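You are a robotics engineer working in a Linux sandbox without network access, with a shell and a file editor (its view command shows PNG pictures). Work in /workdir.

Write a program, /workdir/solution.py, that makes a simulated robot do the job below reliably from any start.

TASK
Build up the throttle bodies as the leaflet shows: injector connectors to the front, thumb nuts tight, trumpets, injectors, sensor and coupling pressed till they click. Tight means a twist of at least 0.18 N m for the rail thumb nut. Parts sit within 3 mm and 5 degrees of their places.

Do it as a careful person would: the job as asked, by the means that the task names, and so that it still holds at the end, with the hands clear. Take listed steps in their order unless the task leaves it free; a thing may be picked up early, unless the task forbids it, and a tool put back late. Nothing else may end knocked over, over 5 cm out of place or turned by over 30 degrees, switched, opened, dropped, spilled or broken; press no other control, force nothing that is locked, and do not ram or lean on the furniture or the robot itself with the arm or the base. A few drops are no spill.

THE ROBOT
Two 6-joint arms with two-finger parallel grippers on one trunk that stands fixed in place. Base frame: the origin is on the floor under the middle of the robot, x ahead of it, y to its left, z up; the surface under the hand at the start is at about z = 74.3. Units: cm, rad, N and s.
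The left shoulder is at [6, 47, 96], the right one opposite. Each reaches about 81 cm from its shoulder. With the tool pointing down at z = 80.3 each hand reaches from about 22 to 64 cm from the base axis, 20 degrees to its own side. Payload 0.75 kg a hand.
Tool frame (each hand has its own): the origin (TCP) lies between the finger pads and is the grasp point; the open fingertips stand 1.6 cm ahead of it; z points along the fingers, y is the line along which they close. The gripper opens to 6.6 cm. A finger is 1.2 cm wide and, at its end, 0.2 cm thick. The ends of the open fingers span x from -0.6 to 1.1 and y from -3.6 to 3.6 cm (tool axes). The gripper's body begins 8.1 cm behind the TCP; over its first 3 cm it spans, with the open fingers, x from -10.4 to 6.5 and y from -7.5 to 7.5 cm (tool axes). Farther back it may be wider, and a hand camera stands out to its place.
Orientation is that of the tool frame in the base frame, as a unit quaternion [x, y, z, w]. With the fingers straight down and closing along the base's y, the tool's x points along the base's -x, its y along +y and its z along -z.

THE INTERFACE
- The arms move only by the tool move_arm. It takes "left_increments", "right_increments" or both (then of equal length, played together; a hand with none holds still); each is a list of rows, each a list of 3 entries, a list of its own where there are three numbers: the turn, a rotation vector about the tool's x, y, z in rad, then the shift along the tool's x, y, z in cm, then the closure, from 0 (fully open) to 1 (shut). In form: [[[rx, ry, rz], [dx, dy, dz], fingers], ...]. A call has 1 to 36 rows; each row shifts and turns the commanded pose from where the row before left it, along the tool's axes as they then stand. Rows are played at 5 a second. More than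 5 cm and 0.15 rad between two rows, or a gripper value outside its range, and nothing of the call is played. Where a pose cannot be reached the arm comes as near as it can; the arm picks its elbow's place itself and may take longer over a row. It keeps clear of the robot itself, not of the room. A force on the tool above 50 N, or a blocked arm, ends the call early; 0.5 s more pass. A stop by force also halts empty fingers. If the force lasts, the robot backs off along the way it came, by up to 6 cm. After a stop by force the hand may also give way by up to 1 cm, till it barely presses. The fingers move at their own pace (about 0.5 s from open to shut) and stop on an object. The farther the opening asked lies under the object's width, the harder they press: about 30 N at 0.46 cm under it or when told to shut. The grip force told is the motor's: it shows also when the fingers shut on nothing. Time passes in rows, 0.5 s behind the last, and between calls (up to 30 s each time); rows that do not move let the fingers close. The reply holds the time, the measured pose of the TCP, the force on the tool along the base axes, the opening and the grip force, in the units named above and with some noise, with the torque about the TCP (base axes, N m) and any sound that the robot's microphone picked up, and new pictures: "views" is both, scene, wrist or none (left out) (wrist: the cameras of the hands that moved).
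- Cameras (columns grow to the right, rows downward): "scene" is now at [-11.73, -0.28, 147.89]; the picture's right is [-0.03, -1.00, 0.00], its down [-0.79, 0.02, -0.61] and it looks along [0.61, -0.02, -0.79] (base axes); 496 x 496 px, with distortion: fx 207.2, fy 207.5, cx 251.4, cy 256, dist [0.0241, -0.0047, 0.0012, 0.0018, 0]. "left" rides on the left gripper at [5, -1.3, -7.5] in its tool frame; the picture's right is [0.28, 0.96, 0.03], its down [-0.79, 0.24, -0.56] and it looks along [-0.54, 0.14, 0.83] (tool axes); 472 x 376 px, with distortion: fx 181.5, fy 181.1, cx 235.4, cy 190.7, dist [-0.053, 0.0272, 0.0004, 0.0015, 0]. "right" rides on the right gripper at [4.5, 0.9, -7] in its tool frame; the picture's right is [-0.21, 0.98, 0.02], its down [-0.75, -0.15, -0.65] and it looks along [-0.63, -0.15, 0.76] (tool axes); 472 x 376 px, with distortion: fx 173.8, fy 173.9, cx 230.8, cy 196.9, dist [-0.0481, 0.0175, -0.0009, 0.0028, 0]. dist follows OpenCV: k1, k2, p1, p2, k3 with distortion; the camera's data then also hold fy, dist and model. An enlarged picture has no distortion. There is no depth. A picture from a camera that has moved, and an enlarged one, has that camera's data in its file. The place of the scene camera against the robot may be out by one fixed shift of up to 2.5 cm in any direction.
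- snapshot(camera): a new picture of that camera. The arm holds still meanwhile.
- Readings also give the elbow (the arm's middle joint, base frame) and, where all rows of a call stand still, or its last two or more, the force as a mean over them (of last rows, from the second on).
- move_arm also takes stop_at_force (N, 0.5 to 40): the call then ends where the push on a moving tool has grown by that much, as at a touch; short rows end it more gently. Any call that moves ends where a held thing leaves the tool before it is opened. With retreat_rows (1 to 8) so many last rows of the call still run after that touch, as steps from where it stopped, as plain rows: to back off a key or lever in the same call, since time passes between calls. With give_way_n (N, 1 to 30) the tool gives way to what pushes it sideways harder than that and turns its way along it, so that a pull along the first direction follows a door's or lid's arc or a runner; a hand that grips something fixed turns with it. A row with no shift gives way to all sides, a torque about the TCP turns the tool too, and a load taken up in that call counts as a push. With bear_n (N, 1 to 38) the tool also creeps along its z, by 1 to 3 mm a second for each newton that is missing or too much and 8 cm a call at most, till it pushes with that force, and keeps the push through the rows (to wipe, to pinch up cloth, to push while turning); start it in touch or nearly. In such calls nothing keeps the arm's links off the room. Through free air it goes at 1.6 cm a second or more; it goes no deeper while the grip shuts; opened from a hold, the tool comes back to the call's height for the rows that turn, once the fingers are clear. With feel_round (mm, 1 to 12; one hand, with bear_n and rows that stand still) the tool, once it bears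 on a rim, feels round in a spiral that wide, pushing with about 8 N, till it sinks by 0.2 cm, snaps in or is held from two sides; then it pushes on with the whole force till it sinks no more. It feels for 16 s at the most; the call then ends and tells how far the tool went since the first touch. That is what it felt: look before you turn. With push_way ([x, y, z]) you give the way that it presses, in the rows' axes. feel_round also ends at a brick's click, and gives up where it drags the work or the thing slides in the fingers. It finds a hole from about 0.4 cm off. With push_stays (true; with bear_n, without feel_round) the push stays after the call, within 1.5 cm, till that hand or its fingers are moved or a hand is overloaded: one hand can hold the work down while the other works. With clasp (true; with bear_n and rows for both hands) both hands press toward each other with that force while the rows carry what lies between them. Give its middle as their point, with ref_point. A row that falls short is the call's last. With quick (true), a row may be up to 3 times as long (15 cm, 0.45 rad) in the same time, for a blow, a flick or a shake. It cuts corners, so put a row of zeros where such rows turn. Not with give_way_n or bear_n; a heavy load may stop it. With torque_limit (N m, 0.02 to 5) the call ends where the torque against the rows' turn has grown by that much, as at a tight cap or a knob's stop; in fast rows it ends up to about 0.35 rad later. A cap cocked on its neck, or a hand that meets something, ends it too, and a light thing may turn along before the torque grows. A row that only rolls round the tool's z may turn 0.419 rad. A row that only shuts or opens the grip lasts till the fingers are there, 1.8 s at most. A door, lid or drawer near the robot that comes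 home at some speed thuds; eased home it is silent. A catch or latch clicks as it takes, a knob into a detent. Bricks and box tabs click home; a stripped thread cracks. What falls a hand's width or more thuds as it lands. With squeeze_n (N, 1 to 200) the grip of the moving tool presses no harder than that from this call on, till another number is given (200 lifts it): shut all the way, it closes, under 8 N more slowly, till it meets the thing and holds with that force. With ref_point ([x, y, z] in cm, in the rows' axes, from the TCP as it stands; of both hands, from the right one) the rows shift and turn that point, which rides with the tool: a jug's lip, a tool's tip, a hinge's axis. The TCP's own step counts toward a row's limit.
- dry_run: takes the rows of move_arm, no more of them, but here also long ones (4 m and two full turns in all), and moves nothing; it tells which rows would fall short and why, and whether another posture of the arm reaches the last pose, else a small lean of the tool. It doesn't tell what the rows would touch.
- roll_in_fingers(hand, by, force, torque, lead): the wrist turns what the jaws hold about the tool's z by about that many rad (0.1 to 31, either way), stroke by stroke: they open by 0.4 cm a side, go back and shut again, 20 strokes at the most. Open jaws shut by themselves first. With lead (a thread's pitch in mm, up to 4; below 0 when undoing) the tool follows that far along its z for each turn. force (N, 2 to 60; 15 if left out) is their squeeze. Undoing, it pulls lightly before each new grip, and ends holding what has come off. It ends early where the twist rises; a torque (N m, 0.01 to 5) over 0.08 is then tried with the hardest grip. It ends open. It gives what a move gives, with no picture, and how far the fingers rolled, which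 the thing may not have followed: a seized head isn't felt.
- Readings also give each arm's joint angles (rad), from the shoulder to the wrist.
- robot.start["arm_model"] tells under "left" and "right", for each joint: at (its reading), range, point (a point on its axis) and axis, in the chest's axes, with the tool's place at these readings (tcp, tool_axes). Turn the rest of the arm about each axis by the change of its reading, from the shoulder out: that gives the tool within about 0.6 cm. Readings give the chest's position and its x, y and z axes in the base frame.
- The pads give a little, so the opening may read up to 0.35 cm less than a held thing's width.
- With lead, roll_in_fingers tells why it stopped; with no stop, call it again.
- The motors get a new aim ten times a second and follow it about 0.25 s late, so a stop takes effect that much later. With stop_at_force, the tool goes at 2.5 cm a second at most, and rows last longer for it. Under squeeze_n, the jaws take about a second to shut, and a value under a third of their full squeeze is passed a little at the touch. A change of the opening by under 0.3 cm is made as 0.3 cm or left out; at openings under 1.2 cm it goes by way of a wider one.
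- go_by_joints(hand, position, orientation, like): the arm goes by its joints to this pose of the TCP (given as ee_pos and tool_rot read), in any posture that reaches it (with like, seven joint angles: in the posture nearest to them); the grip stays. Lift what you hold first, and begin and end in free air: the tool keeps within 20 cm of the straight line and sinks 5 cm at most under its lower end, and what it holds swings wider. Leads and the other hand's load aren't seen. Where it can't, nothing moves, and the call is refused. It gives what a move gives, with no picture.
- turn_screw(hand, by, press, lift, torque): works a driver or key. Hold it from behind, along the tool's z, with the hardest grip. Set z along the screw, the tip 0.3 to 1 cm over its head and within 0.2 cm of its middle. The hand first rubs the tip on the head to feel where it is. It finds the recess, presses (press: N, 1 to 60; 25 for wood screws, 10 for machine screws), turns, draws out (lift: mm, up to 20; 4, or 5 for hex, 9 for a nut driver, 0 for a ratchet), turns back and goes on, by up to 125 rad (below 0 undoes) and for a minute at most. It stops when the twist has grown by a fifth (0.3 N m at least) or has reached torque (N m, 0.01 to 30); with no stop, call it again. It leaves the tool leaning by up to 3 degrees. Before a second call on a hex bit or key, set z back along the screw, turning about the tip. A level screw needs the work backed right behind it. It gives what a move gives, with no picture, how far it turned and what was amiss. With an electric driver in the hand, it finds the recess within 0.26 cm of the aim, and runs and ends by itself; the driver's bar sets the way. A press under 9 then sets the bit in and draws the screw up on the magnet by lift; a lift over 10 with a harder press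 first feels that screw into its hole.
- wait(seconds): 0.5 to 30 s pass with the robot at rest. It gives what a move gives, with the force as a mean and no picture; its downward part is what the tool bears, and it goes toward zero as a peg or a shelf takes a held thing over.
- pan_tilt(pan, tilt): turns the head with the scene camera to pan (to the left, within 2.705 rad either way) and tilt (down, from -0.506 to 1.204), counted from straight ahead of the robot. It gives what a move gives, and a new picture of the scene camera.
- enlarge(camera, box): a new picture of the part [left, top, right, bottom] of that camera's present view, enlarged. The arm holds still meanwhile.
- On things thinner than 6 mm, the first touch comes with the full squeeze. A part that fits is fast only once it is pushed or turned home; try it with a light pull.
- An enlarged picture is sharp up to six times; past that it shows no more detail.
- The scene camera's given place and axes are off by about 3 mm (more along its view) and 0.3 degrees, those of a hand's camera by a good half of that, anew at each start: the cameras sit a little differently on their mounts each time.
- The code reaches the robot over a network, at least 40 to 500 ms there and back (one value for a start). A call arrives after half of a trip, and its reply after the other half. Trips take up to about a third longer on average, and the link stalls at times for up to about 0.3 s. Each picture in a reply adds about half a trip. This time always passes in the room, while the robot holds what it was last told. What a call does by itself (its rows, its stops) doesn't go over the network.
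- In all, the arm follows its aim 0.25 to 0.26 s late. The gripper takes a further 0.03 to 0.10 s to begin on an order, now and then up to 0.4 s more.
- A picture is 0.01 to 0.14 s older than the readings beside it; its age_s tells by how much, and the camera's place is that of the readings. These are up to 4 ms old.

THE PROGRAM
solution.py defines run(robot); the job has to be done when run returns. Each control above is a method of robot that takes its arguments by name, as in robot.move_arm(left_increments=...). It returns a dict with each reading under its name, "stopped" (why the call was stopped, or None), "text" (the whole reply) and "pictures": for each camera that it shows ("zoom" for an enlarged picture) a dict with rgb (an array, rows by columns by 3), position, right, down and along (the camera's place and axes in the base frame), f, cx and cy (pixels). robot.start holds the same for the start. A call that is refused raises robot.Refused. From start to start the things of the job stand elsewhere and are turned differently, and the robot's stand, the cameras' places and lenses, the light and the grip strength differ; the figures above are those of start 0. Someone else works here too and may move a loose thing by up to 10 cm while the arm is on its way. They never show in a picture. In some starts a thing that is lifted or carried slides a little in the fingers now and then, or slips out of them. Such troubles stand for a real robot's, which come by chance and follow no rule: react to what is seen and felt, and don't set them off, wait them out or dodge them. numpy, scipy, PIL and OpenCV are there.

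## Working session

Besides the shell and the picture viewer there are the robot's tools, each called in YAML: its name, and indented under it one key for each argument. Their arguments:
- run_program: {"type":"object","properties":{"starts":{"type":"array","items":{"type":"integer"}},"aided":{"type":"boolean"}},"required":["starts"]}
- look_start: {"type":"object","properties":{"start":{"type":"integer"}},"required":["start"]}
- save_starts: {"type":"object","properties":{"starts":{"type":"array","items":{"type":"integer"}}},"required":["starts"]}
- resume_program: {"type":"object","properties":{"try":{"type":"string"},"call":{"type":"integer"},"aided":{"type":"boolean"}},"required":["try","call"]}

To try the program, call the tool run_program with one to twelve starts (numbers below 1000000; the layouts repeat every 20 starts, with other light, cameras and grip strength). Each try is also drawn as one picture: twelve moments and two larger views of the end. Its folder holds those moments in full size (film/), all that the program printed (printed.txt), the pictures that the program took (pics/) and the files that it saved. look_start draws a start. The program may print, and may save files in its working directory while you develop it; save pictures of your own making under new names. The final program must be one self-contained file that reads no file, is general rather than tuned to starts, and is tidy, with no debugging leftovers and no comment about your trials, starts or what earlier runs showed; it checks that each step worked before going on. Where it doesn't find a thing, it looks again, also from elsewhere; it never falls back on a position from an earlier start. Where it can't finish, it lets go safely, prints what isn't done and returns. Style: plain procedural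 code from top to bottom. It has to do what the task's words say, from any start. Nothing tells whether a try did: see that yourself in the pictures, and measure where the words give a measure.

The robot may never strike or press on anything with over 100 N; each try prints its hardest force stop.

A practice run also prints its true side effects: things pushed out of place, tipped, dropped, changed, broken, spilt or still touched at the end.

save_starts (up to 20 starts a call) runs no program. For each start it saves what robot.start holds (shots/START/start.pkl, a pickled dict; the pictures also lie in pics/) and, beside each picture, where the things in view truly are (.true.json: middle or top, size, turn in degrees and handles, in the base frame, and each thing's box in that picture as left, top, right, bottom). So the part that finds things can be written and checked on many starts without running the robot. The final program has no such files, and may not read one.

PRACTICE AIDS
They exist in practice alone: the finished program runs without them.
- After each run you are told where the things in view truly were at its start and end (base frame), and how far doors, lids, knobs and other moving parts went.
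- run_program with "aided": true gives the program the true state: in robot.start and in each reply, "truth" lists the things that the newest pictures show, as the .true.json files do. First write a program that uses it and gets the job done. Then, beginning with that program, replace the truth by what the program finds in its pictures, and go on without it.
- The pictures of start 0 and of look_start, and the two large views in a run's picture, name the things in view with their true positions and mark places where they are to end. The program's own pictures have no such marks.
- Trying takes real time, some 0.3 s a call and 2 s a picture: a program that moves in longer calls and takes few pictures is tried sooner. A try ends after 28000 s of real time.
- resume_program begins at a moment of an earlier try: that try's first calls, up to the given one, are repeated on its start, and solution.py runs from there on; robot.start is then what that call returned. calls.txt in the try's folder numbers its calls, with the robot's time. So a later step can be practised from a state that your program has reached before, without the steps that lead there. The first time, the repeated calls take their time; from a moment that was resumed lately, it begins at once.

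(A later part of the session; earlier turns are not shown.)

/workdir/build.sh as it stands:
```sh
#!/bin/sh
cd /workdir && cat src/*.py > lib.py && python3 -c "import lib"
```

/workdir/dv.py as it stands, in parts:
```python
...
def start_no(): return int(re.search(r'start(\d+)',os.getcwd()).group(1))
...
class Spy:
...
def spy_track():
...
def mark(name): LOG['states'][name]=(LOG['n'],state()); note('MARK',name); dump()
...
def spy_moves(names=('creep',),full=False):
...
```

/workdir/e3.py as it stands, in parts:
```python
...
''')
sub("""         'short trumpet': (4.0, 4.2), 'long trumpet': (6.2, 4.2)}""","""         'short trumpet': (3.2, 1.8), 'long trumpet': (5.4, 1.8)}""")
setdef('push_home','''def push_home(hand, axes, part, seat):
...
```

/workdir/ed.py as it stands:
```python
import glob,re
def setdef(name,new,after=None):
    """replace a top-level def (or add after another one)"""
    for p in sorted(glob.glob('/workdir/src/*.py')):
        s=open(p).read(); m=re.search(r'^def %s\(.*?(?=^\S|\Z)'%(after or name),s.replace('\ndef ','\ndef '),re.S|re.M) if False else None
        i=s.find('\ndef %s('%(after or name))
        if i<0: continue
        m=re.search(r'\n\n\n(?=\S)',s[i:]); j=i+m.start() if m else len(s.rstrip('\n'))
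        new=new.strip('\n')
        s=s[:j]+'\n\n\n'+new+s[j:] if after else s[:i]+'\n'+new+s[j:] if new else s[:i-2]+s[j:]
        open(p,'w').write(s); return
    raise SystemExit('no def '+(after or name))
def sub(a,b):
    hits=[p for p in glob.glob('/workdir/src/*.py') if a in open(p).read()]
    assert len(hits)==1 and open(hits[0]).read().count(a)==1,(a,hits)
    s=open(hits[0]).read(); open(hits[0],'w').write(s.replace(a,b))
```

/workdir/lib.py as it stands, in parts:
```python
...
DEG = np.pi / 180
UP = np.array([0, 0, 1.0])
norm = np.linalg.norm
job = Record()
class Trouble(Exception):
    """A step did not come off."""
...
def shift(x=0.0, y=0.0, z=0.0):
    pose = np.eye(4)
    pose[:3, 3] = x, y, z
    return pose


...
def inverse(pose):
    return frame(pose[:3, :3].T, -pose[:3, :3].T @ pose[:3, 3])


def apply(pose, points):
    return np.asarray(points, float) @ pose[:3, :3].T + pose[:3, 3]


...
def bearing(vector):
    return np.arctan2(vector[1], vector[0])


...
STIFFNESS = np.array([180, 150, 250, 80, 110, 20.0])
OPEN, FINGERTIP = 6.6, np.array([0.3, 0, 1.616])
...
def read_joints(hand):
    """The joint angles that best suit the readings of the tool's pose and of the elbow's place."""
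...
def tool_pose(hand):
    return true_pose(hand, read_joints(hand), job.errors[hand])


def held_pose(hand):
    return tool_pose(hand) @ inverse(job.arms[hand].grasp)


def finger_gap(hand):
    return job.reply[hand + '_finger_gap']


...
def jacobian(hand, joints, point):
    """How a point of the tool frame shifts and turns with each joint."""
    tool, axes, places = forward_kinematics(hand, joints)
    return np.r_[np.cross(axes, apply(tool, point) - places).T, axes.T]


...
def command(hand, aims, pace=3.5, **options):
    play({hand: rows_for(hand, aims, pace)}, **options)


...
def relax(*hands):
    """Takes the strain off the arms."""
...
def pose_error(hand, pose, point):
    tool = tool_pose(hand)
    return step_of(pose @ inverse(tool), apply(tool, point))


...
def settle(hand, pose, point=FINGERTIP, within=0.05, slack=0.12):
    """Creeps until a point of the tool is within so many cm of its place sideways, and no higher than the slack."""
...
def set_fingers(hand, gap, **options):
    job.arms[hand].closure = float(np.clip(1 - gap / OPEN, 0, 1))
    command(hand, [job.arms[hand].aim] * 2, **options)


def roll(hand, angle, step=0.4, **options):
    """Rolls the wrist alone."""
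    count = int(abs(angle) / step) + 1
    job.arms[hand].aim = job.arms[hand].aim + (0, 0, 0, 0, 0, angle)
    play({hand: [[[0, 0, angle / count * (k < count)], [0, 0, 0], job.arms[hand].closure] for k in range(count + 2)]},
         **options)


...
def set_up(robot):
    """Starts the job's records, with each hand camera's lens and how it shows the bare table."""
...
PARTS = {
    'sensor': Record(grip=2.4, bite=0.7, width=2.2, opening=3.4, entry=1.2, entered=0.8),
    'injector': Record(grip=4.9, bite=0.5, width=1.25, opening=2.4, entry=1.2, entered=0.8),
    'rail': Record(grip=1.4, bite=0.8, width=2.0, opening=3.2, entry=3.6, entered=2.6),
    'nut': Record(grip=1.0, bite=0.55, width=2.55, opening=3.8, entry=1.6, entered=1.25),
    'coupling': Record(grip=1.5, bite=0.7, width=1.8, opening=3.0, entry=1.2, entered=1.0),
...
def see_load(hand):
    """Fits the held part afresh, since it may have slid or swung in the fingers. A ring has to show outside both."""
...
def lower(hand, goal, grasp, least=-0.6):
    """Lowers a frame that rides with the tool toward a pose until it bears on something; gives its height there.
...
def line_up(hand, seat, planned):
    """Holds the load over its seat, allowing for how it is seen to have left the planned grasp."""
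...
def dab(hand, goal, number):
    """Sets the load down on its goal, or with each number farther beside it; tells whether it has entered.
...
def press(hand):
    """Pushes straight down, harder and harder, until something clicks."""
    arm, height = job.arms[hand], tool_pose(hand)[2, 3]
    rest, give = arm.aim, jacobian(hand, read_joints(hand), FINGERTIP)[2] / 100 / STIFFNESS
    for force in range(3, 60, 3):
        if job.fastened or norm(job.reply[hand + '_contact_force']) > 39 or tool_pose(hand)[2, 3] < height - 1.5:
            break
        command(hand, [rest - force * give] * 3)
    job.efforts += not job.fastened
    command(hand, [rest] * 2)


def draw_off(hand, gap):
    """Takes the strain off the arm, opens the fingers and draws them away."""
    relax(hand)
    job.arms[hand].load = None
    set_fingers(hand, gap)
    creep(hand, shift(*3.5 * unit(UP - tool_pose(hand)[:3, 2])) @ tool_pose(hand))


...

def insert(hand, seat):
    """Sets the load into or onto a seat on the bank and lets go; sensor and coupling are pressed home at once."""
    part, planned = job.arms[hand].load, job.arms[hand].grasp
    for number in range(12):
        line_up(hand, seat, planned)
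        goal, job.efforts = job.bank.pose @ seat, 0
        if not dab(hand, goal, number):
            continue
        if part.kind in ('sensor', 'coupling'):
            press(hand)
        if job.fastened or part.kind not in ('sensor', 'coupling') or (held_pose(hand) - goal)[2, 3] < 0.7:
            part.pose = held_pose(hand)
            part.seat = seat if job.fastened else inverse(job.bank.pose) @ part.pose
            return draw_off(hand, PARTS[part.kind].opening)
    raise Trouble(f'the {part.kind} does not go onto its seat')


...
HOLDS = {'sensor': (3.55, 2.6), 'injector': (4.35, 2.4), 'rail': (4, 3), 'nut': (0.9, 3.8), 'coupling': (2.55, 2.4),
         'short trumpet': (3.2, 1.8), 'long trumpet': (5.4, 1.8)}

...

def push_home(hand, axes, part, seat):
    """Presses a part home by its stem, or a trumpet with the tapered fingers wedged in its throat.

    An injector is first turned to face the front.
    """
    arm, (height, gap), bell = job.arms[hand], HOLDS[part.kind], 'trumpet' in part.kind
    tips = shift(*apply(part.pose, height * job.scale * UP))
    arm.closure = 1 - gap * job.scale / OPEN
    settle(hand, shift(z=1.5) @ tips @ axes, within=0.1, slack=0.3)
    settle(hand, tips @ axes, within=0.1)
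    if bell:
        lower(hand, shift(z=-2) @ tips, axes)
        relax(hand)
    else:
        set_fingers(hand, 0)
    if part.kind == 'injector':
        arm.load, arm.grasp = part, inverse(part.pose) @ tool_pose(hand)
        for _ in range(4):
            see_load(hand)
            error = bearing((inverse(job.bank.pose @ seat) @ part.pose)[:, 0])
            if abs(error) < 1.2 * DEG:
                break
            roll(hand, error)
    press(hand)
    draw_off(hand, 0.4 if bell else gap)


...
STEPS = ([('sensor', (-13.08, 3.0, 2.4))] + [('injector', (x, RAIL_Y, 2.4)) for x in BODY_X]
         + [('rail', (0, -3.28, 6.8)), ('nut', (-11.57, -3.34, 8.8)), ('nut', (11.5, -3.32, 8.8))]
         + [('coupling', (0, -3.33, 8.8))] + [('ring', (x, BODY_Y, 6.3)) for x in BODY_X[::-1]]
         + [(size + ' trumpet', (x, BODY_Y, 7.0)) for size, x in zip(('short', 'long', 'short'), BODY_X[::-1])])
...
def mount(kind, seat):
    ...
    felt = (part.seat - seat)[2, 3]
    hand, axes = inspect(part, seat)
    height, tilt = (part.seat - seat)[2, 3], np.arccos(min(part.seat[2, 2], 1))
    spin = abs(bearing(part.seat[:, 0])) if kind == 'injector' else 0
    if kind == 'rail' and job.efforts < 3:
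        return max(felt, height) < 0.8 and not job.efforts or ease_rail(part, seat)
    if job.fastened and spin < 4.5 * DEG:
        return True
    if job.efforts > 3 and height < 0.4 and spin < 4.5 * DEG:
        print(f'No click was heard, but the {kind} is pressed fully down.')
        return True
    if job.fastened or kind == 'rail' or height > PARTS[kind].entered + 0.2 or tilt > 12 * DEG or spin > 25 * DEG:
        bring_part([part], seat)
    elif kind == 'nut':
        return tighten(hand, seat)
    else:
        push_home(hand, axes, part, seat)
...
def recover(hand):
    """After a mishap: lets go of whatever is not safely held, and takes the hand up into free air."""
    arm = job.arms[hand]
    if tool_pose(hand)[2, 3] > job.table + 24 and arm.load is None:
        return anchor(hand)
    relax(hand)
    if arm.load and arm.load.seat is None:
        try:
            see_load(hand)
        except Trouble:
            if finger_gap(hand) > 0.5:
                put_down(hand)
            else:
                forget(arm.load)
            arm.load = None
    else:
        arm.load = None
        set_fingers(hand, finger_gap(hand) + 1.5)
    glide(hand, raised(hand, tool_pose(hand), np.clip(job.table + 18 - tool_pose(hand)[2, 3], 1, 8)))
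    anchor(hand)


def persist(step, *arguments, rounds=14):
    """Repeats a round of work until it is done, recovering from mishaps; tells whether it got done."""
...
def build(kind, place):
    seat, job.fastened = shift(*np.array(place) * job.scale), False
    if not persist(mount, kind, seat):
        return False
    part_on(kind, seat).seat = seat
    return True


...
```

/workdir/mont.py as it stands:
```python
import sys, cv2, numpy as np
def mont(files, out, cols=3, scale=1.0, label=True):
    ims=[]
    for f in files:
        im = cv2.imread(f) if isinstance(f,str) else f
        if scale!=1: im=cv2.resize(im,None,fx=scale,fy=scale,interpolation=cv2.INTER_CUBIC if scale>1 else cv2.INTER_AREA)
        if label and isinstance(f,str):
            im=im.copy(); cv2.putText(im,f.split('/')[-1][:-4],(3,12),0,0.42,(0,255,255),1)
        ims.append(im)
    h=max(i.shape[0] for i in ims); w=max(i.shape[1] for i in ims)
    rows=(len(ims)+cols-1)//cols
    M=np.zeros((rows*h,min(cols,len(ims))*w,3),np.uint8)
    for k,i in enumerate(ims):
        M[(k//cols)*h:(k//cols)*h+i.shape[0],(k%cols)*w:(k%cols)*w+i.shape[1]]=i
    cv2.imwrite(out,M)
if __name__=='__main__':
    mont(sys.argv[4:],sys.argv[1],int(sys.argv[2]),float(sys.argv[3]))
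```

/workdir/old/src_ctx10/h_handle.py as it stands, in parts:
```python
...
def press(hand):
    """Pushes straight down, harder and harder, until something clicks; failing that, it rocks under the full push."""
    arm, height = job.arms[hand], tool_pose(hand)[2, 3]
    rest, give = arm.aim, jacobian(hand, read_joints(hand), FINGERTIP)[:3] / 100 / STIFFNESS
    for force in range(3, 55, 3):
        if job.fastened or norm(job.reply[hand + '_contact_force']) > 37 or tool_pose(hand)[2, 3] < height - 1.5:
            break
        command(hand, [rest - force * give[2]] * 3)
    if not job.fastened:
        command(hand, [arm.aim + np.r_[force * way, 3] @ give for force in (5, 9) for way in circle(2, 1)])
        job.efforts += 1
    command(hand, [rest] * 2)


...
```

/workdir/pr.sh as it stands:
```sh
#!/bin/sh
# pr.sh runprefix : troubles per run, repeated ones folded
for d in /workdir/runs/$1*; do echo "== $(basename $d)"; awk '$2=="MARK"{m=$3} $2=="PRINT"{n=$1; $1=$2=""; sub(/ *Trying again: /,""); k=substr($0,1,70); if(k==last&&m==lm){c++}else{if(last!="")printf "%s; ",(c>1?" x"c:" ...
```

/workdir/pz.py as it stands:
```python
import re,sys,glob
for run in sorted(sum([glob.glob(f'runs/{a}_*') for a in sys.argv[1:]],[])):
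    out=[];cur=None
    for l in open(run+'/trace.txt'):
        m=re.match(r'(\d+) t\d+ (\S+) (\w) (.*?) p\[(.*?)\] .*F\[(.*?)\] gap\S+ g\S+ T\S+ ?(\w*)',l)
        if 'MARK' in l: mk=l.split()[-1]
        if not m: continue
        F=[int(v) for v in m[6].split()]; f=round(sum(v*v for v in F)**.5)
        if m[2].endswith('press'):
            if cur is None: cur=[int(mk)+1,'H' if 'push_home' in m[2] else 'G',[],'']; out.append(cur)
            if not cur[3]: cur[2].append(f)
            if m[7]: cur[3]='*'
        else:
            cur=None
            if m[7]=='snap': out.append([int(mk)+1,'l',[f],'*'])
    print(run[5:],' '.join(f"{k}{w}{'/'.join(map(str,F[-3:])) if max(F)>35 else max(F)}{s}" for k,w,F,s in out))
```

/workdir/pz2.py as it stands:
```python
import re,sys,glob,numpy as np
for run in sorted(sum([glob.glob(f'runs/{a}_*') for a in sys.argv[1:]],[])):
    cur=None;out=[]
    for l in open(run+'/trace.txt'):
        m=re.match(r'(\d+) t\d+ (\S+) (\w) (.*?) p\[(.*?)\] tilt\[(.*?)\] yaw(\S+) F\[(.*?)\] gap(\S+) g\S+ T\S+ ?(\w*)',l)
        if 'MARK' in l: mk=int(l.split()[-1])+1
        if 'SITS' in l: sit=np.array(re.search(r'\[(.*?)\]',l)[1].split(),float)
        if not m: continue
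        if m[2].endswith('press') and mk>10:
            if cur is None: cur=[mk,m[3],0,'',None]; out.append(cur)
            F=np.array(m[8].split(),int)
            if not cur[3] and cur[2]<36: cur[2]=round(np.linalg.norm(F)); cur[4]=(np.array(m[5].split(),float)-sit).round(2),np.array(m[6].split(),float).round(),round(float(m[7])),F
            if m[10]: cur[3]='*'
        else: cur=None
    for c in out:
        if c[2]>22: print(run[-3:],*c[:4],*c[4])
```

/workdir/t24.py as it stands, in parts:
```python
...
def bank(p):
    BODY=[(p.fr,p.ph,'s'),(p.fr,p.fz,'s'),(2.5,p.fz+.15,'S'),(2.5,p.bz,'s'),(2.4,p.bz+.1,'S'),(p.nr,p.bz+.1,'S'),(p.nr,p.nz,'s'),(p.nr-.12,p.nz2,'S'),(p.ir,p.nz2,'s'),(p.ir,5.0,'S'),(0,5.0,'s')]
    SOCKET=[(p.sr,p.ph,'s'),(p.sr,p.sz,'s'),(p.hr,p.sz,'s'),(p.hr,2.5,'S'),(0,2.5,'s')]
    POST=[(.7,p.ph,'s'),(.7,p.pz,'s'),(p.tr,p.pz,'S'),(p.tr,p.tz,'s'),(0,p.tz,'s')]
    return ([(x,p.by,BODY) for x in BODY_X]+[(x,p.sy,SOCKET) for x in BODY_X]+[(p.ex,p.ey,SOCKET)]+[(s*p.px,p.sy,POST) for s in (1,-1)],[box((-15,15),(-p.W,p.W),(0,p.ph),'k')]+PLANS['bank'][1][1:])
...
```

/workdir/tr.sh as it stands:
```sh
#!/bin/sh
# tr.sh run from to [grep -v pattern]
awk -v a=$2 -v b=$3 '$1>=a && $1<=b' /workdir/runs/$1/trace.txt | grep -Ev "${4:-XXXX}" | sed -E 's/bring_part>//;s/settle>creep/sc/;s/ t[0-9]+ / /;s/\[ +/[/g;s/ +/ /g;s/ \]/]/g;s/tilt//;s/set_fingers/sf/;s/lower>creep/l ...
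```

View /workdir/tmp/a.png

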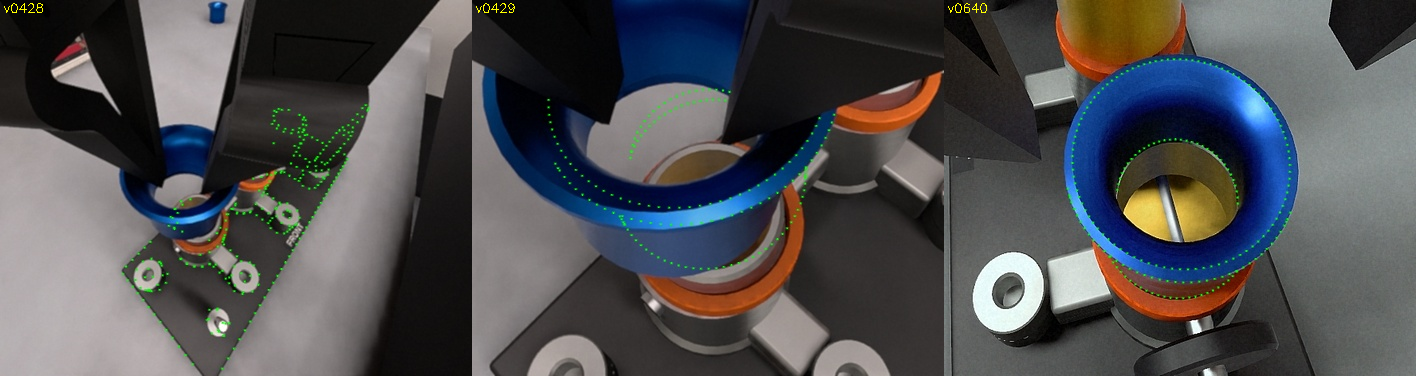

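```bash
cd /workdir && ./tr.sh 056_start285 436 462 'EVENT' | sed 's/push_home>//;s/yaw[-0-9.]* //;s/ g[0-9.]* T[-0-9.]* / /' | cut -c1-120; echo;  ./tr.sh 056_start285 508 553 'EVENT|travel|sc r' | sed 's/push_home>//;s/yaw[-0-9.]* //;s/ g[0-9.]* T[-0-9.]* / /' | cut -c1-120
```

```text
436 sc r - p[0.15 2.19 11.9] [-1.2 1.6] F[-2 -4 1] gap1.7 
437 lo r - p[0.17 2.19 11.49] [-0.8 1.7] F[-4 -5 0] gap1.7 
438 lo r - p[0.09 2.23 11.3] [-1. 1.7] F[-2 -2 2] gap1.7 
439 lo r - p[0.21 2.16 10.75] [-0.2 1.4] F[-8 -8 0] gap1.7 
440 lo r - p[0.21 2.16 10.75] [-0.2 1.4] F[-4 -5 3] gap1.7 
441 lo r - p[0.01 2.3 10.75] [-0.9 1.3] F[-1 1 7] gap1.62 
442 relax r - p[0.04 2.26 10.76] [-0.8 1.2] F[-5 -6 -2] gap1.62 
443 press r - p[0.04 2.26 10.76] [-0.8 1.2] F[-1 -1 0] gap1.62 
444 press r - p[0.05 2.27 10.76] [-0.8 1.2] F[-4 -5 3] gap1.62 
445 press r - p[0.06 2.27 10.74] [-0.8 1.2] F[-1 -1 7] gap1.62 
446 press r - p[0.04 2.28 10.65] [-0.9 1.3] F[-3 -4 11] gap1.62 
447 press r - p[0.05 2.24 10.52] [-0.8 0.8] F[-5 -4 15] gap1.5 
448 press r - p[0.05 2.24 10.53] [-0.6 1.3] F[-2 -1 18] gap1.5 
449 press r - p[0.04 2.26 10.53] [-0.6 1.3] F[0 2 23] gap1.5 
450 press r - p[0.04 2.27 10.53] [-0.6 1.3] F[2 4 28] gap1.5 
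451 press r - p[0.04 2.28 10.53] [-0.6 1.3] F[0 2 32] gap1.5 
452 press r - p[0.04 2.3 10.52] [-0.6 1.4] F[-1 2 39] gap1.5 
453 press r - p[0.04 2.3 10.52] [-0.6 1.4] F[0 3 41] gap1.5 
454 press r - p[0.12 1.94 10.57] [-0.3 0.5] F[-8 -8 -4] gap1.62 snap
455 draw_off>relax r - p[0.13 1.94 10.58] [-0.3 0.5] F[0 0 2] gap1.65 
456 draw_off>sf r - p[0.19 1.94 10.63] [-0.1 0.4] F[-2 -3 -2] gap0.55 
457 draw_off>creep r - p[0.32 1.84 13.71] [-1.7 1.2] F[0 -1 -5] gap0.47 
457 EXTRA
458 sc r - p[0.12 1.85 13.61] [-1.8 1.9] F[-4 -7 0] gap1.68 
459 sc r - p[-0.51 1.79 13.45] [-2.6 2.8] F[-1 -2 2] gap1.68 
460 sc r - p[-0.44 1.75 13.3] [-2.3 2.7] F[-1 -2 1] gap1.68 
461 sc r - p[-0.27 1.76 13.28] [-1.8 2.7] F[-2 0 2] gap1.68 
462 sc r - p[0.17 1.74 11.81] [-0.2 1.2] F[-4 -6 0] gap1.68 

508 SEE see_bank r bank [-0.38 -0.09 0.17 0.47 -0.1 0.63] q 0.39
509 SEE bank_in s bank [-0.02 -0.04 0.01 -0.01 0.01 -0.04] q 0.59
510 SEE see_load r short trumpet [0.01 0.04 -0. 0.01 -0.32 0.03] q 0.83
511 dab>sc r short trumpet p[7.25 1.96 8.13] [-0.2 -0.1] F[-2 -2 1] gap5.22 
512 dab>sc r short trumpet p[7.13 2.01 7.98] [0.1 -0.3] F[1 2 2] gap5.22 
513 dab>lo r short trumpet p[7.25 2.04 7.58] [-0.3 0.1] F[-4 -4 -1] gap5.22 
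514 dab>lo r short trumpet p[7.1 2.13 7.39] [0.4 0.1] F[-1 -2 2] gap5.22 
515 dab>lo r short trumpet p[7.2 2.18 7.02] [-0.3 0.] F[-1 0 2] gap5.22 
516 dab>lo r short trumpet p[7.25 2.1 6.77] [-0.5 0.3] F[-2 -4 4] gap5.22 
517 dab>lo r short trumpet p[7.16 2.16 6.74] [-0.2 0.1] F[-2 -5 7] gap5.22 
518 dab>lo r short trumpet p[7.05 2.21 6.71] [0. -0.] F[-1 -3 12] gap5.22 
519 insert>dab>relax r short trumpet p[7.06 2.2 6.73] [-0. 0.] F[0 -1 2] gap5.22 
520 SEE see_load r short trumpet [-0.02 -0.04 0. -0.95 0.55 -0.08] q 0.75
521 insert>draw_off>relax r short trumpet p[7.19 2.14 6.75] [-1.1 0.7] F[-2 -1 -2] gap5.22 
522 insert>draw_off>sf r - p[7.08 2.34 9.37] [-0.5 0.3] F[1 2 -1] gap6.6 
523 insert>draw_off>creep r - p[7.18 2.4 12.95] [-2.4 1.7] F[7 7 -1] gap6.6 
525 SEE see_bank r bank [0.02 -0.09 0.16 -0.29 0.52 -0.17] q 0.51
526 SEE inspect r short trumpet [-0.01 -0.06 -1.62 0.96 -0.68 -0.05] q 0.83
526 SITS short trumpet [7.19 2.12 6.66] [0. -0.1] 149.6
527 sc r - p[7.74 1.64 10.91] [0.3 0.2] F[-2 -3 2] gap1.7 
528 sc r - p[7.41 1.71 11.] [-0.5 0.5] F[5 6 -2] gap1.7 
529 sc r - p[7.36 1.72 11.02] [-0.6 0.6] F[5 6 -2] gap1.7 
530 sc r - p[7.35 1.75 11.07] [-0.6 0.7] F[3 4 -3] gap1.7 
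531 sc r - p[7.31 1.9 9.96] [-0.4 0.4] F[0 2 3] gap1.7 
532 sc r - p[7.36 1.86 9.66] [0.2 0.3] F[-1 -1 2] gap1.7 
533 lo r - p[7.39 1.83 9.51] [0.1 0.4] F[-2 -2 5] gap1.7 
534 lo r - p[7.37 1.85 9.49] [0. 0.4] F[-1 -2 9] gap1.73 
535 relax r - p[7.38 1.82 9.47] [-0.2 -0.1] F[-1 0 1] gap1.7 
536 press r - p[7.37 1.85 9.47] [-0.2 0.] F[3 4 6] gap1.73 
537 press r - p[7.36 1.86 9.47] [-0.2 0.] F[1 4 8] gap1.73 
538 press r - p[7.44 1.8 9.41] [-0.1 -0.1] F[1 3 10] gap1.73 
539 press r - p[7.48 1.78 9.37] [-0. -0.1] F[0 3 12] gap1.75 
540 press r - p[7.49 1.78 9.37] [-0. -0.1] F[-1 2 16] gap1.75 
541 press r - p[7.49 1.77 9.34] [-0. -0.1] F[0 3 20] gap1.75 
542 press r - p[7.74 1.8 8.66] [1. -0.2] F[2 3 19] gap1.52 
543 press r - p[7.75 1.82 8.66] [1. -0.1] F[3 4 20] gap1.55 
544 press r - p[7.76 1.85 8.65] [1. -0.] F[3 4 24] gap1.55 
545 press r - p[7.76 1.85 8.64] [1. -0.] F[2 2 26] gap1.55 
546 press r - p[7.75 1.86 8.6] [1. 0.1] F[4 5 29] gap1.55 
547 press r - p[7.74 1.88 8.58] [0.9 0.1] F[2 4 31] gap1.55 
548 press r - p[7.74 1.89 8.58] [0.9 0.2] F[4 6 35] gap1.55 
549 press r - p[7.75 1.9 8.57] [0.9 0.2] F[5 7 37] gap1.52 
550 press r - p[7.73 1.92 8.53] [0.8 0.3] F[7 9 44] gap1.52 
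551 press r - p[7.66 1.89 8.71] [0.4 -0.1] F[-1 0 -5] gap1.55 
552 draw_off>relax r - p[7.68 1.92 8.74] [0.5 -0.1] F[-1 1 -2] gap1.55 
553 draw_off>sf r - p[7.77 2.02 8.72] [0.7 -0.2] F[-1 0 -1] gap0.5 
```

```bash
cd /workdir && cat > e4.py <<'E'
from ed import *
sub("> 39 or tool_pose","> 37 or tool_pose")
sub("""'short trumpet': (3.2, 1.8), 'long trumpet': (5.4, 1.8)}""","""'short trumpet': (2.1, 0.8), 'long trumpet': (4.3, 0.8)}""")
setdef('push_home','''def push_home(hand, axes, part, seat):
    """Presses a part home by its stem, or a trumpet with the fingers spread in its throat.

    An injector is first turned to face the front.
    """
    arm, (height, gap), hollow = job.arms[hand], HOLDS[part.kind], 'trumpet' in part.kind
    tips = shift(*apply(part.pose, height * job.scale * UP))
    arm.closure = 1 - gap * job.scale / OPEN
    settle(hand, shift(z=1.5) @ tips @ axes, within=0.1, slack=0.3)
    settle(hand, tips @ axes, within=0.1)
    set_fingers(hand, 4.5 * hollow)
    if hollow:
        relax(hand)
    if part.kind == 'injector':
        arm.load, arm.grasp = part, inverse(part.pose) @ tool_pose(hand)
        for _ in range(4):
            see_load(hand)
            error = bearing((inverse(job.bank.pose @ seat) @ part.pose)[:, 0])
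            if abs(error) < 1.2 * DEG:
                break
            roll(hand, error)
    press(hand)
    draw_off(hand, gap)
''')
sub("""        arm.load = None
        set_fingers(hand, finger_gap(hand) + 1.5)
""","""        arm.load, squeeze = None, finger_gap(hand) - OPEN * (1 - arm.closure)
        set_fingers(hand, finger_gap(hand) + 1.5 * np.sign(squeeze) * (abs(squeeze) > 0.15))
""")
E
python3 e4.py && ./build.sh && cat > solution.py <<'E'
import sys; sys.path.insert(0,'/workdir')
from dv import *
import dv
def run(robot):
    spy_track(); spy_moves(); robot=Spy(robot); lib.set_up(robot); lib.persist(lib.prepare,rounds=3); mark('-2')
    lib.persist(lib.bring_bank); mark('-1')
    p0=lib.push_home; rng=np.random.default_rng(start_no())
    def p(hand,axes,part,seat):
        P=part.pose; part.pose=shift(*axes[:3,1]*.3*rng.choice([-1,1])+axes[:3,0]*rng.normal()*.15)@P
        try: p0(hand,axes,part,seat)
        finally: part.pose=P
    lib.push_home=p
    for k in range(8,14):
        ok=lib.build(*STEPS[k]); mark(str(k))
        if not ok: print('FAILED',k); break
    lib.persist(lib.stand_back,rounds=3)
E
```

```text
(no output)
```

run_program:
  starts: [273,274,277,286,276,285]

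```text
start 273: the program ran to its end; ended at 1034 s after 590 calls; force stops 0; side effects: none; picture: runs/057_start273/film.png
truly, at the start (base frame, cm): trumpet seal ring middle [28.7, -21.1, 73.8]; trumpet seal ring middle [34.3, -13.5, 73.8]; trumpet seal ring middle [40.2, -62.4, 73.8]; fuel rail middle [65.2, -9.4, 74.9], turned 45.0 degrees; short intake trumpet middle [61.0, -55.6, 75.3], turned 97.0 degrees; green injector middle [59.1, 17.8, 76.5], turned -97.0 degrees; long intake trumpet middle [53.9, -38.8, 76.3], turned 78.0 degrees; green injector middle [58.5, 13.4, 76.5], turned -97.0 degrees; short intake trumpet middle [55.2, -50.0, 75.3], turned 87.0 degrees; green injector middle [58.0, 9.0, 76.5], turned -97.0 degrees; air pressure sensor middle [60.1, 22.1, 76.0], turned -97.0 degrees; fuel coupling middle [32.5, 1.2, 75.0], turned 72.0 degrees; rail thumb nut middle [41.7, 14.3, 74.2], turned 160.0 degrees; rail thumb nut middle [50.8, 26.4, 74.2], turned 88.0 degrees; throttle body bank middle [48.8, -12.4, 78.3], turned -100.0 degrees
truly, at the end (base frame, cm): trumpet seal ring middle [33.5, -5.1, 79.5]; trumpet seal ring middle [33.6, 2.2, 79.5]; trumpet seal ring middle [33.2, -12.1, 79.5]; fuel rail middle [65.2, -9.4, 74.9], turned 45.0 degrees; short intake trumpet middle [33.3, -12.0, 81.8], turned -174.0 degrees; green injector middle [59.1, 17.8, 76.5], turned -97.0 degrees; long intake trumpet middle [33.5, -4.9, 82.8], turned 109.0 degrees; green injector middle [58.5, 13.4, 76.5], turned -97.0 degrees; short intake trumpet middle [33.6, 2.1, 81.8], turned 150.0 degrees; green injector middle [58.0, 9.0, 76.5], turned -97.0 degrees; air pressure sensor middle [60.1, 22.1, 76.0], turned -97.0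 degrees; fuel coupling middle [29.0, 15.8, 75.0], turned 132.0 degrees; rail thumb nut middle [41.7, 14.3, 74.2], turned 160.0 degrees; rail thumb nut middle [50.8, 26.4, 74.2], turned 88.0 degrees

start 274: the program ran to its end; ended at 1046 s after 575 calls; force stops 0; side effects: none; picture: runs/057_start274/film.png
truly, at the start (base frame, cm): trumpet seal ring middle [34.0, -19.8, 74.0]; trumpet seal ring middle [62.2, -51.9, 74.0]; trumpet seal ring middle [73.7, -43.1, 74.0]; fuel rail middle [54.3, 26.8, 75.2], turned -90.0 degrees; short intake trumpet middle [52.5, -53.2, 75.6], turned 90.0 degrees; green injector middle [62.9, 22.9, 76.8], turned -89.0 degrees; long intake trumpet middle [62.2, -43.7, 76.7], turned -17.0 degrees; green injector middle [62.9, 18.2, 76.8], turned -89.0 degrees; short intake trumpet middle [56.3, -34.1, 75.6], turned 106.0 degrees; green injector middle [63.0, 13.5, 76.8], turned -89.0 degrees; air pressure sensor middle [63.4, 27.6, 76.3], turned -89.0 degrees; fuel coupling middle [42.0, 4.2, 75.3], turned 91.0 degrees; rail thumb nut middle [38.0, 15.9, 74.3], turned 53.0 degrees; rail thumb nut middle [38.5, 22.7, 74.3], turned 81.0 degrees; throttle body bank middle [57.3, -10.5, 78.7], turned -100.0 degrees
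truly, at the end (base frame, cm): trumpet seal ring middle [33.3, 2.7, 80.0]; trumpet seal ring middle [33.2, -4.7, 80.0]; trumpet seal ring middle [33.2, -12.3, 80.0]; fuel rail middle [54.3, 26.8, 75.2], turned -90.0 degrees; short intake trumpet middle [33.3, 2.6, 82.5], turned 148.0 degrees; green injector middle [62.9, 22.9, 76.8], turned -89.0 degrees; long intake trumpet middle [33.2, -4.9, 83.5], turned 9.0 degrees; green injector middle [62.9, 18.2, 76.8], turned -89.0 degrees; short intake trumpet middle [33.1, -12.3, 82.5], turned 163.0 degrees; green injector middle [63.0, 13.5, 76.8], turned -89.0 degrees; air pressure sensor middle [63.4, 27.6, 76.3], turned -89.0 degrees; fuel coupling middle [32.4, 19.6, 75.3], turned 92.0 degrees; rail thumb nut middle [38.0, 15.9, 74.3], turned 53.0 degrees; rail thumb nut middle [38.5, 22.7, 74.3], turned 81.0 degrees

start 277: the program ran to its end; ended at 1210 s after 688 calls; force stops 0; side effects: none; picture: runs/057_start277/film.png
truly, at the start (base frame, cm): trumpet seal ring middle [40.7, -26.9, 74.4]; trumpet seal ring middle [66.3, -11.2, 74.4]; trumpet seal ring middle [67.1, -21.3, 74.4]; fuel rail middle [52.1, 30.8, 75.7], turned 100.0 degrees; short intake trumpet middle [69.4, -46.8, 76.1], turned -37.0 degrees; green injector middle [58.0, 29.5, 77.3], turned -85.0 degrees; long intake trumpet middle [58.6, -22.7, 77.1], turned -49.0 degrees; green injector middle [58.4, 24.8, 77.3], turned -85.0 degrees; short intake trumpet middle [59.4, -34.6, 76.1], turned 111.0 degrees; green injector middle [58.8, 20.2, 77.3], turned -85.0 degrees; air pressure sensor middle [58.2, 34.2, 76.7], turned -85.0 degrees; fuel coupling middle [38.9, 10.0, 75.8], turned 79.0 degrees; rail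 thumb nut middle [35.6, 22.7, 74.8], turned 74.0 degrees; rail thumb nut middle [47.7, 21.0, 74.8], turned 82.0 degrees; throttle body bank middle [54.2, -4.5, 79.2], turned -116.0 degrees
truly, at the end (base frame, cm): trumpet seal ring middle [34.1, 2.5, 80.5]; trumpet seal ring middle [33.5, -12.4, 80.5]; trumpet seal ring middle [33.6, -4.7, 80.5]; fuel rail middle [52.1, 30.8, 75.7], turned 100.0 degrees; short intake trumpet middle [33.4, -12.3, 82.9], turned 11.0 degrees; green injector middle [58.0, 29.5, 77.3], turned -85.0 degrees; long intake trumpet middle [33.7, -4.9, 83.9], turned -23.0 degrees; green injector middle [58.4, 24.8, 77.3], turned -85.0 degrees; short intake trumpet middle [34.0, 2.5, 83.0], turned 175.0 degrees; green injector middle [58.8, 20.2, 77.3], turned -85.0 degrees; air pressure sensor middle [58.2, 34.2, 76.7], turned -85.0 degrees; fuel coupling middle [44.6, 26.5, 75.8], turned 79.0 degrees; rail thumb nut middle [35.6, 22.7, 74.8], turned 74.0 degrees; rail thumb nut middle [47.7, 21.0, 74.8], turned 82.0 degrees

start 286: the program ran to its end; ended at 1005 s after 545 calls; force stops 0; side effects: none; picture: runs/057_start286/film.png
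truly, at the start (base frame, cm): trumpet seal ring middle [31.0, -11.4, 75.3]; trumpet seal ring middle [54.8, -44.9, 75.3]; trumpet seal ring middle [57.2, -34.7, 75.3]; fuel rail middle [52.5, 9.9, 76.5], turned -83.0 degrees; short intake trumpet middle [52.7, -65.7, 76.8], turned 135.0 degrees; green injector middle [58.9, 10.6, 78.0], turned -96.0 degrees; long intake trumpet middle [45.2, -44.8, 77.8], turned 78.0 degrees; green injector middle [58.4, 6.2, 78.0], turned -96.0 degrees; short intake trumpet middle [52.7, -56.3, 76.8], turned 89.0 degrees; green injector middle [57.9, 1.8, 78.0], turned -96.0 degrees; air pressure sensor middle [59.9, 14.9, 77.5], turned -96.0 degrees; fuel coupling middle [32.2, -4.7, 75.8], turned -91.0 degrees; rail thumb nut middle [47.1, 9.4, 75.7], turned 78.0 degrees; rail thumb nut middle [43.7, 18.8, 75.7], turned 79.0 degrees; throttle body bank middle [48.2, -20.5, 79.8], turned -96.0 degrees
truly, at the end (base frame, cm): trumpet seal ring middle [33.1, -12.1, 81.0]; trumpet seal ring middle [33.2, -4.9, 81.0]; fuel rail middle [52.5, 9.9, 76.5], turned -83.0 degrees; short intake trumpet middle [33.3, 1.9, 83.3], turned -139.0 degrees; green injector middle [58.9, 10.6, 78.0], turned -96.0 degrees; long intake trumpet middle [33.1, -5.1, 84.3], turned 140.0 degrees; green injector middle [58.4, 6.2, 78.0], turned -96.0 degrees; short intake trumpet middle [32.9, -12.1, 83.3], turned 170.0 degrees; green injector middle [57.9, 1.8, 78.0], turned -96.0 degrees; air pressure sensor middle [59.9, 14.9, 77.5], turned -96.0 degrees; fuel coupling middle [40.0, -39.7, 76.6], turned -150.0 degrees; rail thumb nut middle [47.1, 9.4, 75.7], turned 78.0 degrees; rail thumb nut middle [43.7, 18.8, 75.7], turned 79.0 degrees

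start 276: the program ran to its end; ended at 1050 s after 578 calls; force stops 0; side effects: none; picture: runs/057_start276/film.png
truly, at the start (base frame, cm): trumpet seal ring middle [37.6, -25.0, 74.7]; trumpet seal ring middle [70.0, -24.6, 74.7]; trumpet seal ring middle [45.0, -19.9, 74.7]; fuel rail middle [41.1, 10.5, 75.9], turned -62.0 degrees; short intake trumpet middle [67.4, -14.7, 76.3], turned -75.0 degrees; green injector middle [64.4, 38.0, 77.6], turned -91.0 degrees; long intake trumpet middle [58.4, -32.4, 77.4], turned 117.0 degrees; green injector middle [64.3, 33.4, 77.6], turned -91.0 degrees; short intake trumpet middle [57.3, -22.1, 76.3], turned 120.0 degrees; green injector middle [64.3, 28.8, 77.6], turned -91.0 degrees; air pressure sensor middle [65.0, 42.6, 77.0], turned -91.0 degrees; fuel coupling middle [59.8, 28.9, 76.0], turned 120.0 degrees; rail thumb nut middle [56.6, 24.3, 75.1], turned 95.0 degrees; rail thumb nut middle [48.3, 33.0, 75.1], turned -132.0 degrees; throttle body bank middle [57.7, 5.4, 79.4], turned -60.0 degrees
truly, at the end (base frame, cm): trumpet seal ring middle [33.1, -4.0, 80.7]; trumpet seal ring middle [33.4, -11.2, 80.7]; trumpet seal ring middle [33.0, 3.1, 80.7]; fuel rail middle [47.8, 40.4, 75.9], turned -29.0 degrees; short intake trumpet middle [33.5, -11.3, 83.1], turned 43.0 degrees; green injector middle [64.4, 38.0, 77.6], turned -91.0 degrees; long intake trumpet middle [33.2, -4.0, 84.1], turned 169.0 degrees; green injector middle [64.3, 33.4, 77.6], turned -91.0 degrees; short intake trumpet middle [33.0, 3.3, 83.1], turned -159.0 degrees; green injector middle [64.3, 28.8, 77.6], turned -91.0 degrees; air pressure sensor middle [65.0, 42.6, 77.0], turned -91.0 degrees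; fuel coupling middle [59.8, 28.9, 76.0], turned 120.0 degrees; rail thumb nut middle [56.6, 24.3, 75.1], turned 95.0 degrees; rail thumb nut middle [48.3, 33.0, 75.1], turned -132.0 degrees

start 285: the program ran to its end; ended at 909 s after 463 calls; force stops 0; side effects: none; picture: runs/057_start285/film.png
truly, at the start (base frame, cm): trumpet seal ring middle [61.6, -19.0, 75.1]; trumpet seal ring middle [64.2, -34.8, 75.1]; trumpet seal ring middle [26.6, -36.1, 75.1]; fuel rail middle [29.7, 32.7, 76.3], turned -99.0 degrees; short intake trumpet middle [51.1, -48.5, 76.6], turned 68.0 degrees; green injector middle [56.0, 28.0, 77.9], turned -90.0 degrees; long intake trumpet middle [53.7, -29.4, 77.7], turned 101.0 degrees; green injector middle [56.0, 23.4, 77.9], turned -90.0 degrees; short intake trumpet middle [56.7, -38.5, 76.6], turned 77.0 degrees; green injector middle [56.0, 18.9, 77.9], turned -90.0 degrees; air pressure sensor middle [56.5, 32.6, 77.3], turned -90.0 degrees; fuel coupling middle [34.1, 12.2, 76.4], turned 98.0 degrees; rail thumb nut middle [48.7, 27.9, 75.4], turned 77.0 degrees; rail thumb nut middle [38.3, 24.7, 75.4], turned 91.0 degrees; throttle body bank middle [48.7, -5.1, 79.7], turned -126.0 degrees
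truly, at the end (base frame, cm): trumpet seal ring middle [33.1, -12.4, 81.0]; trumpet seal ring middle [33.2, -5.0, 81.0]; fuel rail middle [29.7, 32.7, 76.3], turned -99.0 degrees; short intake trumpet middle [33.4, 2.3, 83.3], turned 130.0 degrees; green injector middle [56.0, 28.0, 77.9], turned -90.0 degrees; long intake trumpet middle [33.3, -5.0, 84.4], turned 130.0 degrees; green injector middle [56.0, 23.4, 77.9], turned -90.0 degrees; short intake trumpet middle [33.2, -12.2, 83.3], turned 137.0 degrees; green injector middle [56.0, 18.9, 77.9], turned -90.0 degrees; air pressure sensor middle [56.5, 32.6, 77.3], turned -90.0 degrees; fuel coupling middle [36.0, 19.1, 76.4], turned 99.0 degrees; rail thumb nut middle [48.7, 27.9, 75.4], turned 77.0 degrees; rail thumb nut middle [38.3, 24.7, 75.4], turned 91.0 degrees
```

```bash
cd /workdir; python3 pz.py 057 | cut -c1-330; ./pr.sh 057 700; python3 pz2.py 057; a=$(grep "SITS" runs/057_start277/trace.txt | head -1| cut -d' ' -f1); ./tr.sh 057_start277 $a $((a+24)) 'travel|bank_in|dab|insert|see_' | sed 's/push_home>//;s/yaw[-0-9.]* //' | cut -c1-110 | head -30
```

```text
057_start273 11H35/43/6 11H36/40/8 11H36/38/11 11H22/25/37* 12H21* 13H24/26/36*
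057_start274 11H24* 12H36/38/10 12H25* 13H37/41/7 13H27*
057_start276 11H33/40/3 11H33* 12H22* 13H32/38/7 13H34/38/5 13H27*
057_start277 11H31/42/1 11H34/40/4 11H36/39/9 11H34/37/8 12H23* 13H33/36/4 13H33/38/3 13H37/43/4 13H30*
057_start285 11H24* 12H23/27/39* 13l6*
057_start286 11H36/37/7 11H37/43/3 11H29* 12H21* 13H37/39/3 13H24*
== 057_start273
== 057_start274
== 057_start276
== 057_start277
[8]198 the long trumpet does not lie as it did; [10]492   No click was heard, but the short trumpet is pressed fully down.
== 057_start285
[9]280 the bank is not where it was
== 057_start286
273 11 l 43  [ 0.17 -0.15  1.84] [1. 1.] -149 [ 5 -8 42]
273 11 l 36  [ 0.22 -0.17  1.69] [0. 1.] -150 [-1  1 36]
273 11 l 36  [ 0.27 -0.09  1.61] [1. 1.] -150 [-5  8 35]
273 11 l 37 * [0.08 0.07 1.69] [0. 0.] -150 [ 2 -8 36]
273 13 r 36 * [-0.1   0.1   1.76] [-0.  2.] -78 [-1 -3 36]
274 11 l 24 * [0.1  0.18 1.98] [1. 2.] -148 [ 0 -4 24]
274 12 r 36  [-0.27 -0.17  3.87] [-0.  0.] -33 [ 4  4 36]
274 12 r 25 * [-0.02  0.09  3.85] [-0.  0.] -33 [ 2  4 25]
274 13 r 37  [-0.28 -0.02  2.01] [-1.  2.] -78 [ 0 -2 37]
274 13 r 27 * [-0.08  0.05  1.79] [-0.  1.] -78 [-2 -4 27]
276 11 l 40  [-0.03  0.24  1.76] [0. 1.] -149 [ 3 -5 40]
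276 11 l 33 * [-0.02  0.18  1.72] [0. 0.] -150 [ 0 -3 33]
276 13 r 38  [-0.37  0.09  1.8 ] [-0.  1.] -75 [ 3  0 38]
276 13 r 38  [0.21 0.18 1.8 ] [0. 1.] -75 [ 0 -1 38]
276 13 r 27 * [0.12 0.16 1.9 ] [-0.  1.] -75 [-1 -2 27]
277 11 l 42  [0.43 0.14 2.  ] [2. 2.] -146 [ 3 -3 42]
277 11 l 40  [-0.1   0.35  1.87] [0. 2.] -148 [ 2 -5 40]
277 11 l 36  [ 0.08 -0.1   1.73] [0. 1.] -147 [ 3 -2 36]
277 11 l 37  [0.27 0.01 1.97] [0. 2.] -147 [ 0  4 37]
277 12 r 23 * [-0.06  0.08  3.91] [0. 1.] -32 [ 1 -2 23]
277 13 r 36  [ 0.2  -0.25  1.92] [1. 0.] -76 [ 4  4 36]
277 13 r 38  [ 0.26 -0.09  1.99] [1. 0.] -76 [ 4  4 38]
277 13 r 37  [ 0.34 -0.16  1.79] [1. 0.] -77 [ 3  2 37]
277 13 r 30 * [-0.06  0.08  1.87] [0. 1.] -77 [ 1 -3 30]
285 11 l 24 * [-0.07  0.09  1.75] [2. 2.] -149 [ 4 -8 22]
285 12 r 39 * [-0.08  0.29  4.09] [-1.  1.] -32 [-2  0 39]
286 11 l 36  [ 0.12 -0.09  1.72] [0. 1.] -146 [ 5 -9 34]
286 11 l 36  [-0.11 -0.21  1.59] [0. 1.] -147 [ 3 -5 36]
286 11 l 29 * [0.06 0.08 1.86] [1. 1.] -147 [ 0 -6 28]
286 13 r 37  [0.22 0.27 1.81] [-6.  5.] -33 [ 2  3 37]
286 13 r 24 * [-0.04  0.13  1.68] [-7.  5.] -34 [ 3  6 23]
383 SEE inspect l short trumpet [0.08 0.05 -1.21 1.01 0.82 -0.19] q 0.67
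383 SITS short trumpet [-7.4 2.22 7.22] [1.3 0.6] 149.3
384 sc l - p[-7.03 2.08 10.63] [2.1 2.3] F[0 0 3] gap0.78 g0.0 T0.01 
385 sc l - p[-7.03 2.05 10.42] [1.7 2.8] F[-2 3 1] gap0.78 g0.0 T-0.02 
386 sc l - p[-6.72 2.13 10.86] [2.8 2.9] F[5 -9 -2] gap0.78 g0.1 T-0.04 
387 sc l - p[-6.74 2.12 10.85] [2.7 2.9] F[0 -1 1] gap0.78 g0.1 T-0.02 
388 sc l - p[-7.03 2.14 10.78] [2.2 2.5] F[-2 1 2] gap0.78 g0.0 T0.01 
389 sc l - p[-7.05 2.14 10.69] [2.1 2.4] F[-3 5 0] gap0.78 g0.0 T0.02 
390 sc l - p[-6.9 2.25 10.7] [2.3 3.2] F[1 -2 2] gap0.78 g0.0 T0.02 
391 sc l - p[-6.95 2.12 10.7] [2.1 2.9] F[-3 6 0] gap0.78 g0.1 T0.0 
392 sc l - p[-6.87 2.12 9.42] [1.9 2.2] F[0 1 2] gap0.78 g0.1 T0.02 
393 sc l - p[-6.84 2.17 9.34] [2.1 2.4] F[0 0 3] gap0.78 g0.0 T0.02 
394 sf l - p[-6.93 2.3 9.3] [1.9 2.7] F[-2 4 4] gap1.89 g0.1 T-0.01 
395 relax l - p[-6.94 2.29 9.31] [1.9 2.6] F[-2 4 -1] gap1.89 g0.1 T0.0 
396 press l - p[-6.93 2.3 9.32] [1.9 2.7] F[0 0 1] gap1.89 g0.1 T-0.02 
397 press l - p[-6.94 2.3 9.31] [1.9 2.7] F[0 0 5] gap1.89 g0.0 T-0.02 
398 press l - p[-6.98 2.27 9.29] [1.8 2.6] F[-2 4 8] gap1.89 g0.2 T0.0 
399 press l - p[-6.98 2.28 9.26] [1.8 2.6] F[2 -2 13] gap1.92 g0.0 T0.04 
400 press l - p[-6.97 2.28 9.24] [1.9 2.7] F[2 -2 17] gap1.92 g0.1 T-0.01 
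401 press l - p[-6.97 2.29 9.24] [1.9 2.7] F[0 3 20] gap1.92 g0.1 T-0.06 
402 press l - p[-6.98 2.29 9.25] [1.9 2.3] F[2 -1 23] gap1.92 g0.1 T0.02 
403 press l - p[-6.97 2.31 9.25] [2. 2.4] F[1 0 31] gap1.92 g0.1 T0.08 
404 press l - p[-6.98 2.32 9.25] [2. 2.4] F[2 0 31] gap1.92 g0.0 T-0.05 
405 press l - p[-6.97 2.36 9.22] [2. 2.5] F[3 -3 42] gap1.92 g0.0 T-0.03 
406 press l - p[-6.93 2.32 9.27] [2.1 2.4] F[0 1 1] gap1.92 g0.0 T0.01 
407 draw_off>relax l - p[-6.93 2.33 9.35] [2. 2.4] F[-2 4 2] gap1.92 g0.0 T0.01 
```

```bash
cd /workdir && cat > e5.py <<'E'
from ed import *
sub("""'short trumpet': (2.1, 0.8), 'long trumpet': (4.3, 0.8)}""","""'short trumpet': (4.0, 4.2), 'long trumpet': (6.2, 4.2)}""")
setdef('push_home','''def bear_on_bell(hand, tips, axes):
    """Sets both fingertips into a trumpet's bell. They have to bear evenly, or the trumpet jams on its neck."""
    aim = tips
    for last in (False, False, False, True):
        settle(hand, shift(z=0.5) @ aim @ axes, within=0.1, slack=0.3)
        lower(hand, shift(z=-1) @ aim, axes)
        error = pose_error(hand, tips @ axes, FINGERTIP)[:2]
        if last or abs(error @ axes[:2, 1]) < 0.16:
            break
        relax(hand)
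        aim = shift(*0.7 * error) @ aim


def push_home(hand, axes, part, seat):
    """Presses a part home by its stem, or a trumpet by its bell. An injector is first turned to face the front."""
    arm, (height, gap), bell = job.arms[hand], HOLDS[part.kind], 'trumpet' in part.kind
    tips = shift(*apply(part.pose, height * job.scale * UP))
    arm.closure = 1 - gap * job.scale / OPEN
    if bell:
        bear_on_bell(hand, tips, axes)
    else:
        settle(hand, shift(z=1.5) @ tips @ axes, within=0.1, slack=0.3)
        settle(hand, tips @ axes, within=0.1)
        set_fingers(hand, 0)
    if part.kind == 'injector':
        arm.load, arm.grasp = part, inverse(part.pose) @ tool_pose(hand)
        for _ in range(4):
            see_load(hand)
            error = bearing((inverse(job.bank.pose @ seat) @ part.pose)[:, 0])
            if abs(error) < 1.2 * DEG:
                break
            roll(hand, error)
    press(hand, 1.5)
    draw_off(hand, gap - bell)
''')
setdef('press','''def press(hand, depth):
    """Pushes straight down, harder and harder, until something clicks or the hand has sunk by the depth."""
    arm, floor = job.arms[hand], tool_pose(hand)[2, 3] - depth
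    rest, give = arm.aim, jacobian(hand, read_joints(hand), FINGERTIP)[2] / 100 / STIFFNESS
    for force in range(3, 60, 3):
        if job.fastened or norm(job.reply[hand + '_contact_force']) > 37 or tool_pose(hand)[2, 3] < floor:
            break
        command(hand, [rest - force * give] * 3)
    job.efforts += not job.fastened
    command(hand, [rest] * 2)
''')
setdef('insert','''def insert(hand, seat):
    """Sets the load into or onto a seat on the bank and lets go; a round push fit is pressed home at once."""
    part, planned = job.arms[hand].load, job.arms[hand].grasp
    for number in range(12):
        line_up(hand, seat, planned)
        goal, job.efforts = job.bank.pose @ seat, 0
        entered = dab(hand, goal, number)
        if entered and not job.fastened and part.kind not in ('injector', 'rail', 'nut'):
            press(hand, max((held_pose(hand) - goal)[2, 3], 0) + 0.6)
            entered = job.fastened or (held_pose(hand) - goal)[2, 3] < 0.7
        if entered:
            part.pose = held_pose(hand)
            part.seat = seat if job.fastened else inverse(job.bank.pose) @ part.pose
            return draw_off(hand, PARTS[part.kind].opening)
    raise Trouble(f'the {part.kind} does not go onto its seat')
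''')
sub("if job.efforts > 3 and height","if job.efforts > 6 and height")
E
python3 e5.py && ./build.sh && grep -n "efforts" lib.py && cat > solution.py <<'E'
import sys; sys.path.insert(0,'/workdir')
from dv import *
import dv
def run(robot):
    spy_track(); spy_moves(); robot=Spy(robot); lib.set_up(robot); lib.persist(lib.prepare,rounds=3); mark('-2')
    lib.persist(lib.bring_bank); mark('-1')
    p0=lib.press
    def press(hand,depth):
        if job.arms[hand].load is None: p0(hand,depth)
    if start_no() in (273,274,286): lib.press=press
    for k in range(8,14):
        ok=lib.build(*STEPS[k]); mark(str(k))
        if not ok: print('FAILED',k); break
    lib.persist(lib.stand_back,rounds=3)
E
```

```text
762:                     things=[], bank=None, middle=None, fastened=False, efforts=0, shaken=False,
1460:    job.efforts += not job.fastened
1516:        goal, job.efforts = job.bank.pose @ seat, 0
1609:    job.efforts, heights = job.efforts + 1, []
1915:    if kind == 'rail' and job.efforts < 3:
1916:        return max(felt, height) < 0.8 and not job.efforts or ease_rail(part, seat)
1919:    if job.efforts > 6 and height < 0.4 and spin < 4.5 * DEG:
```

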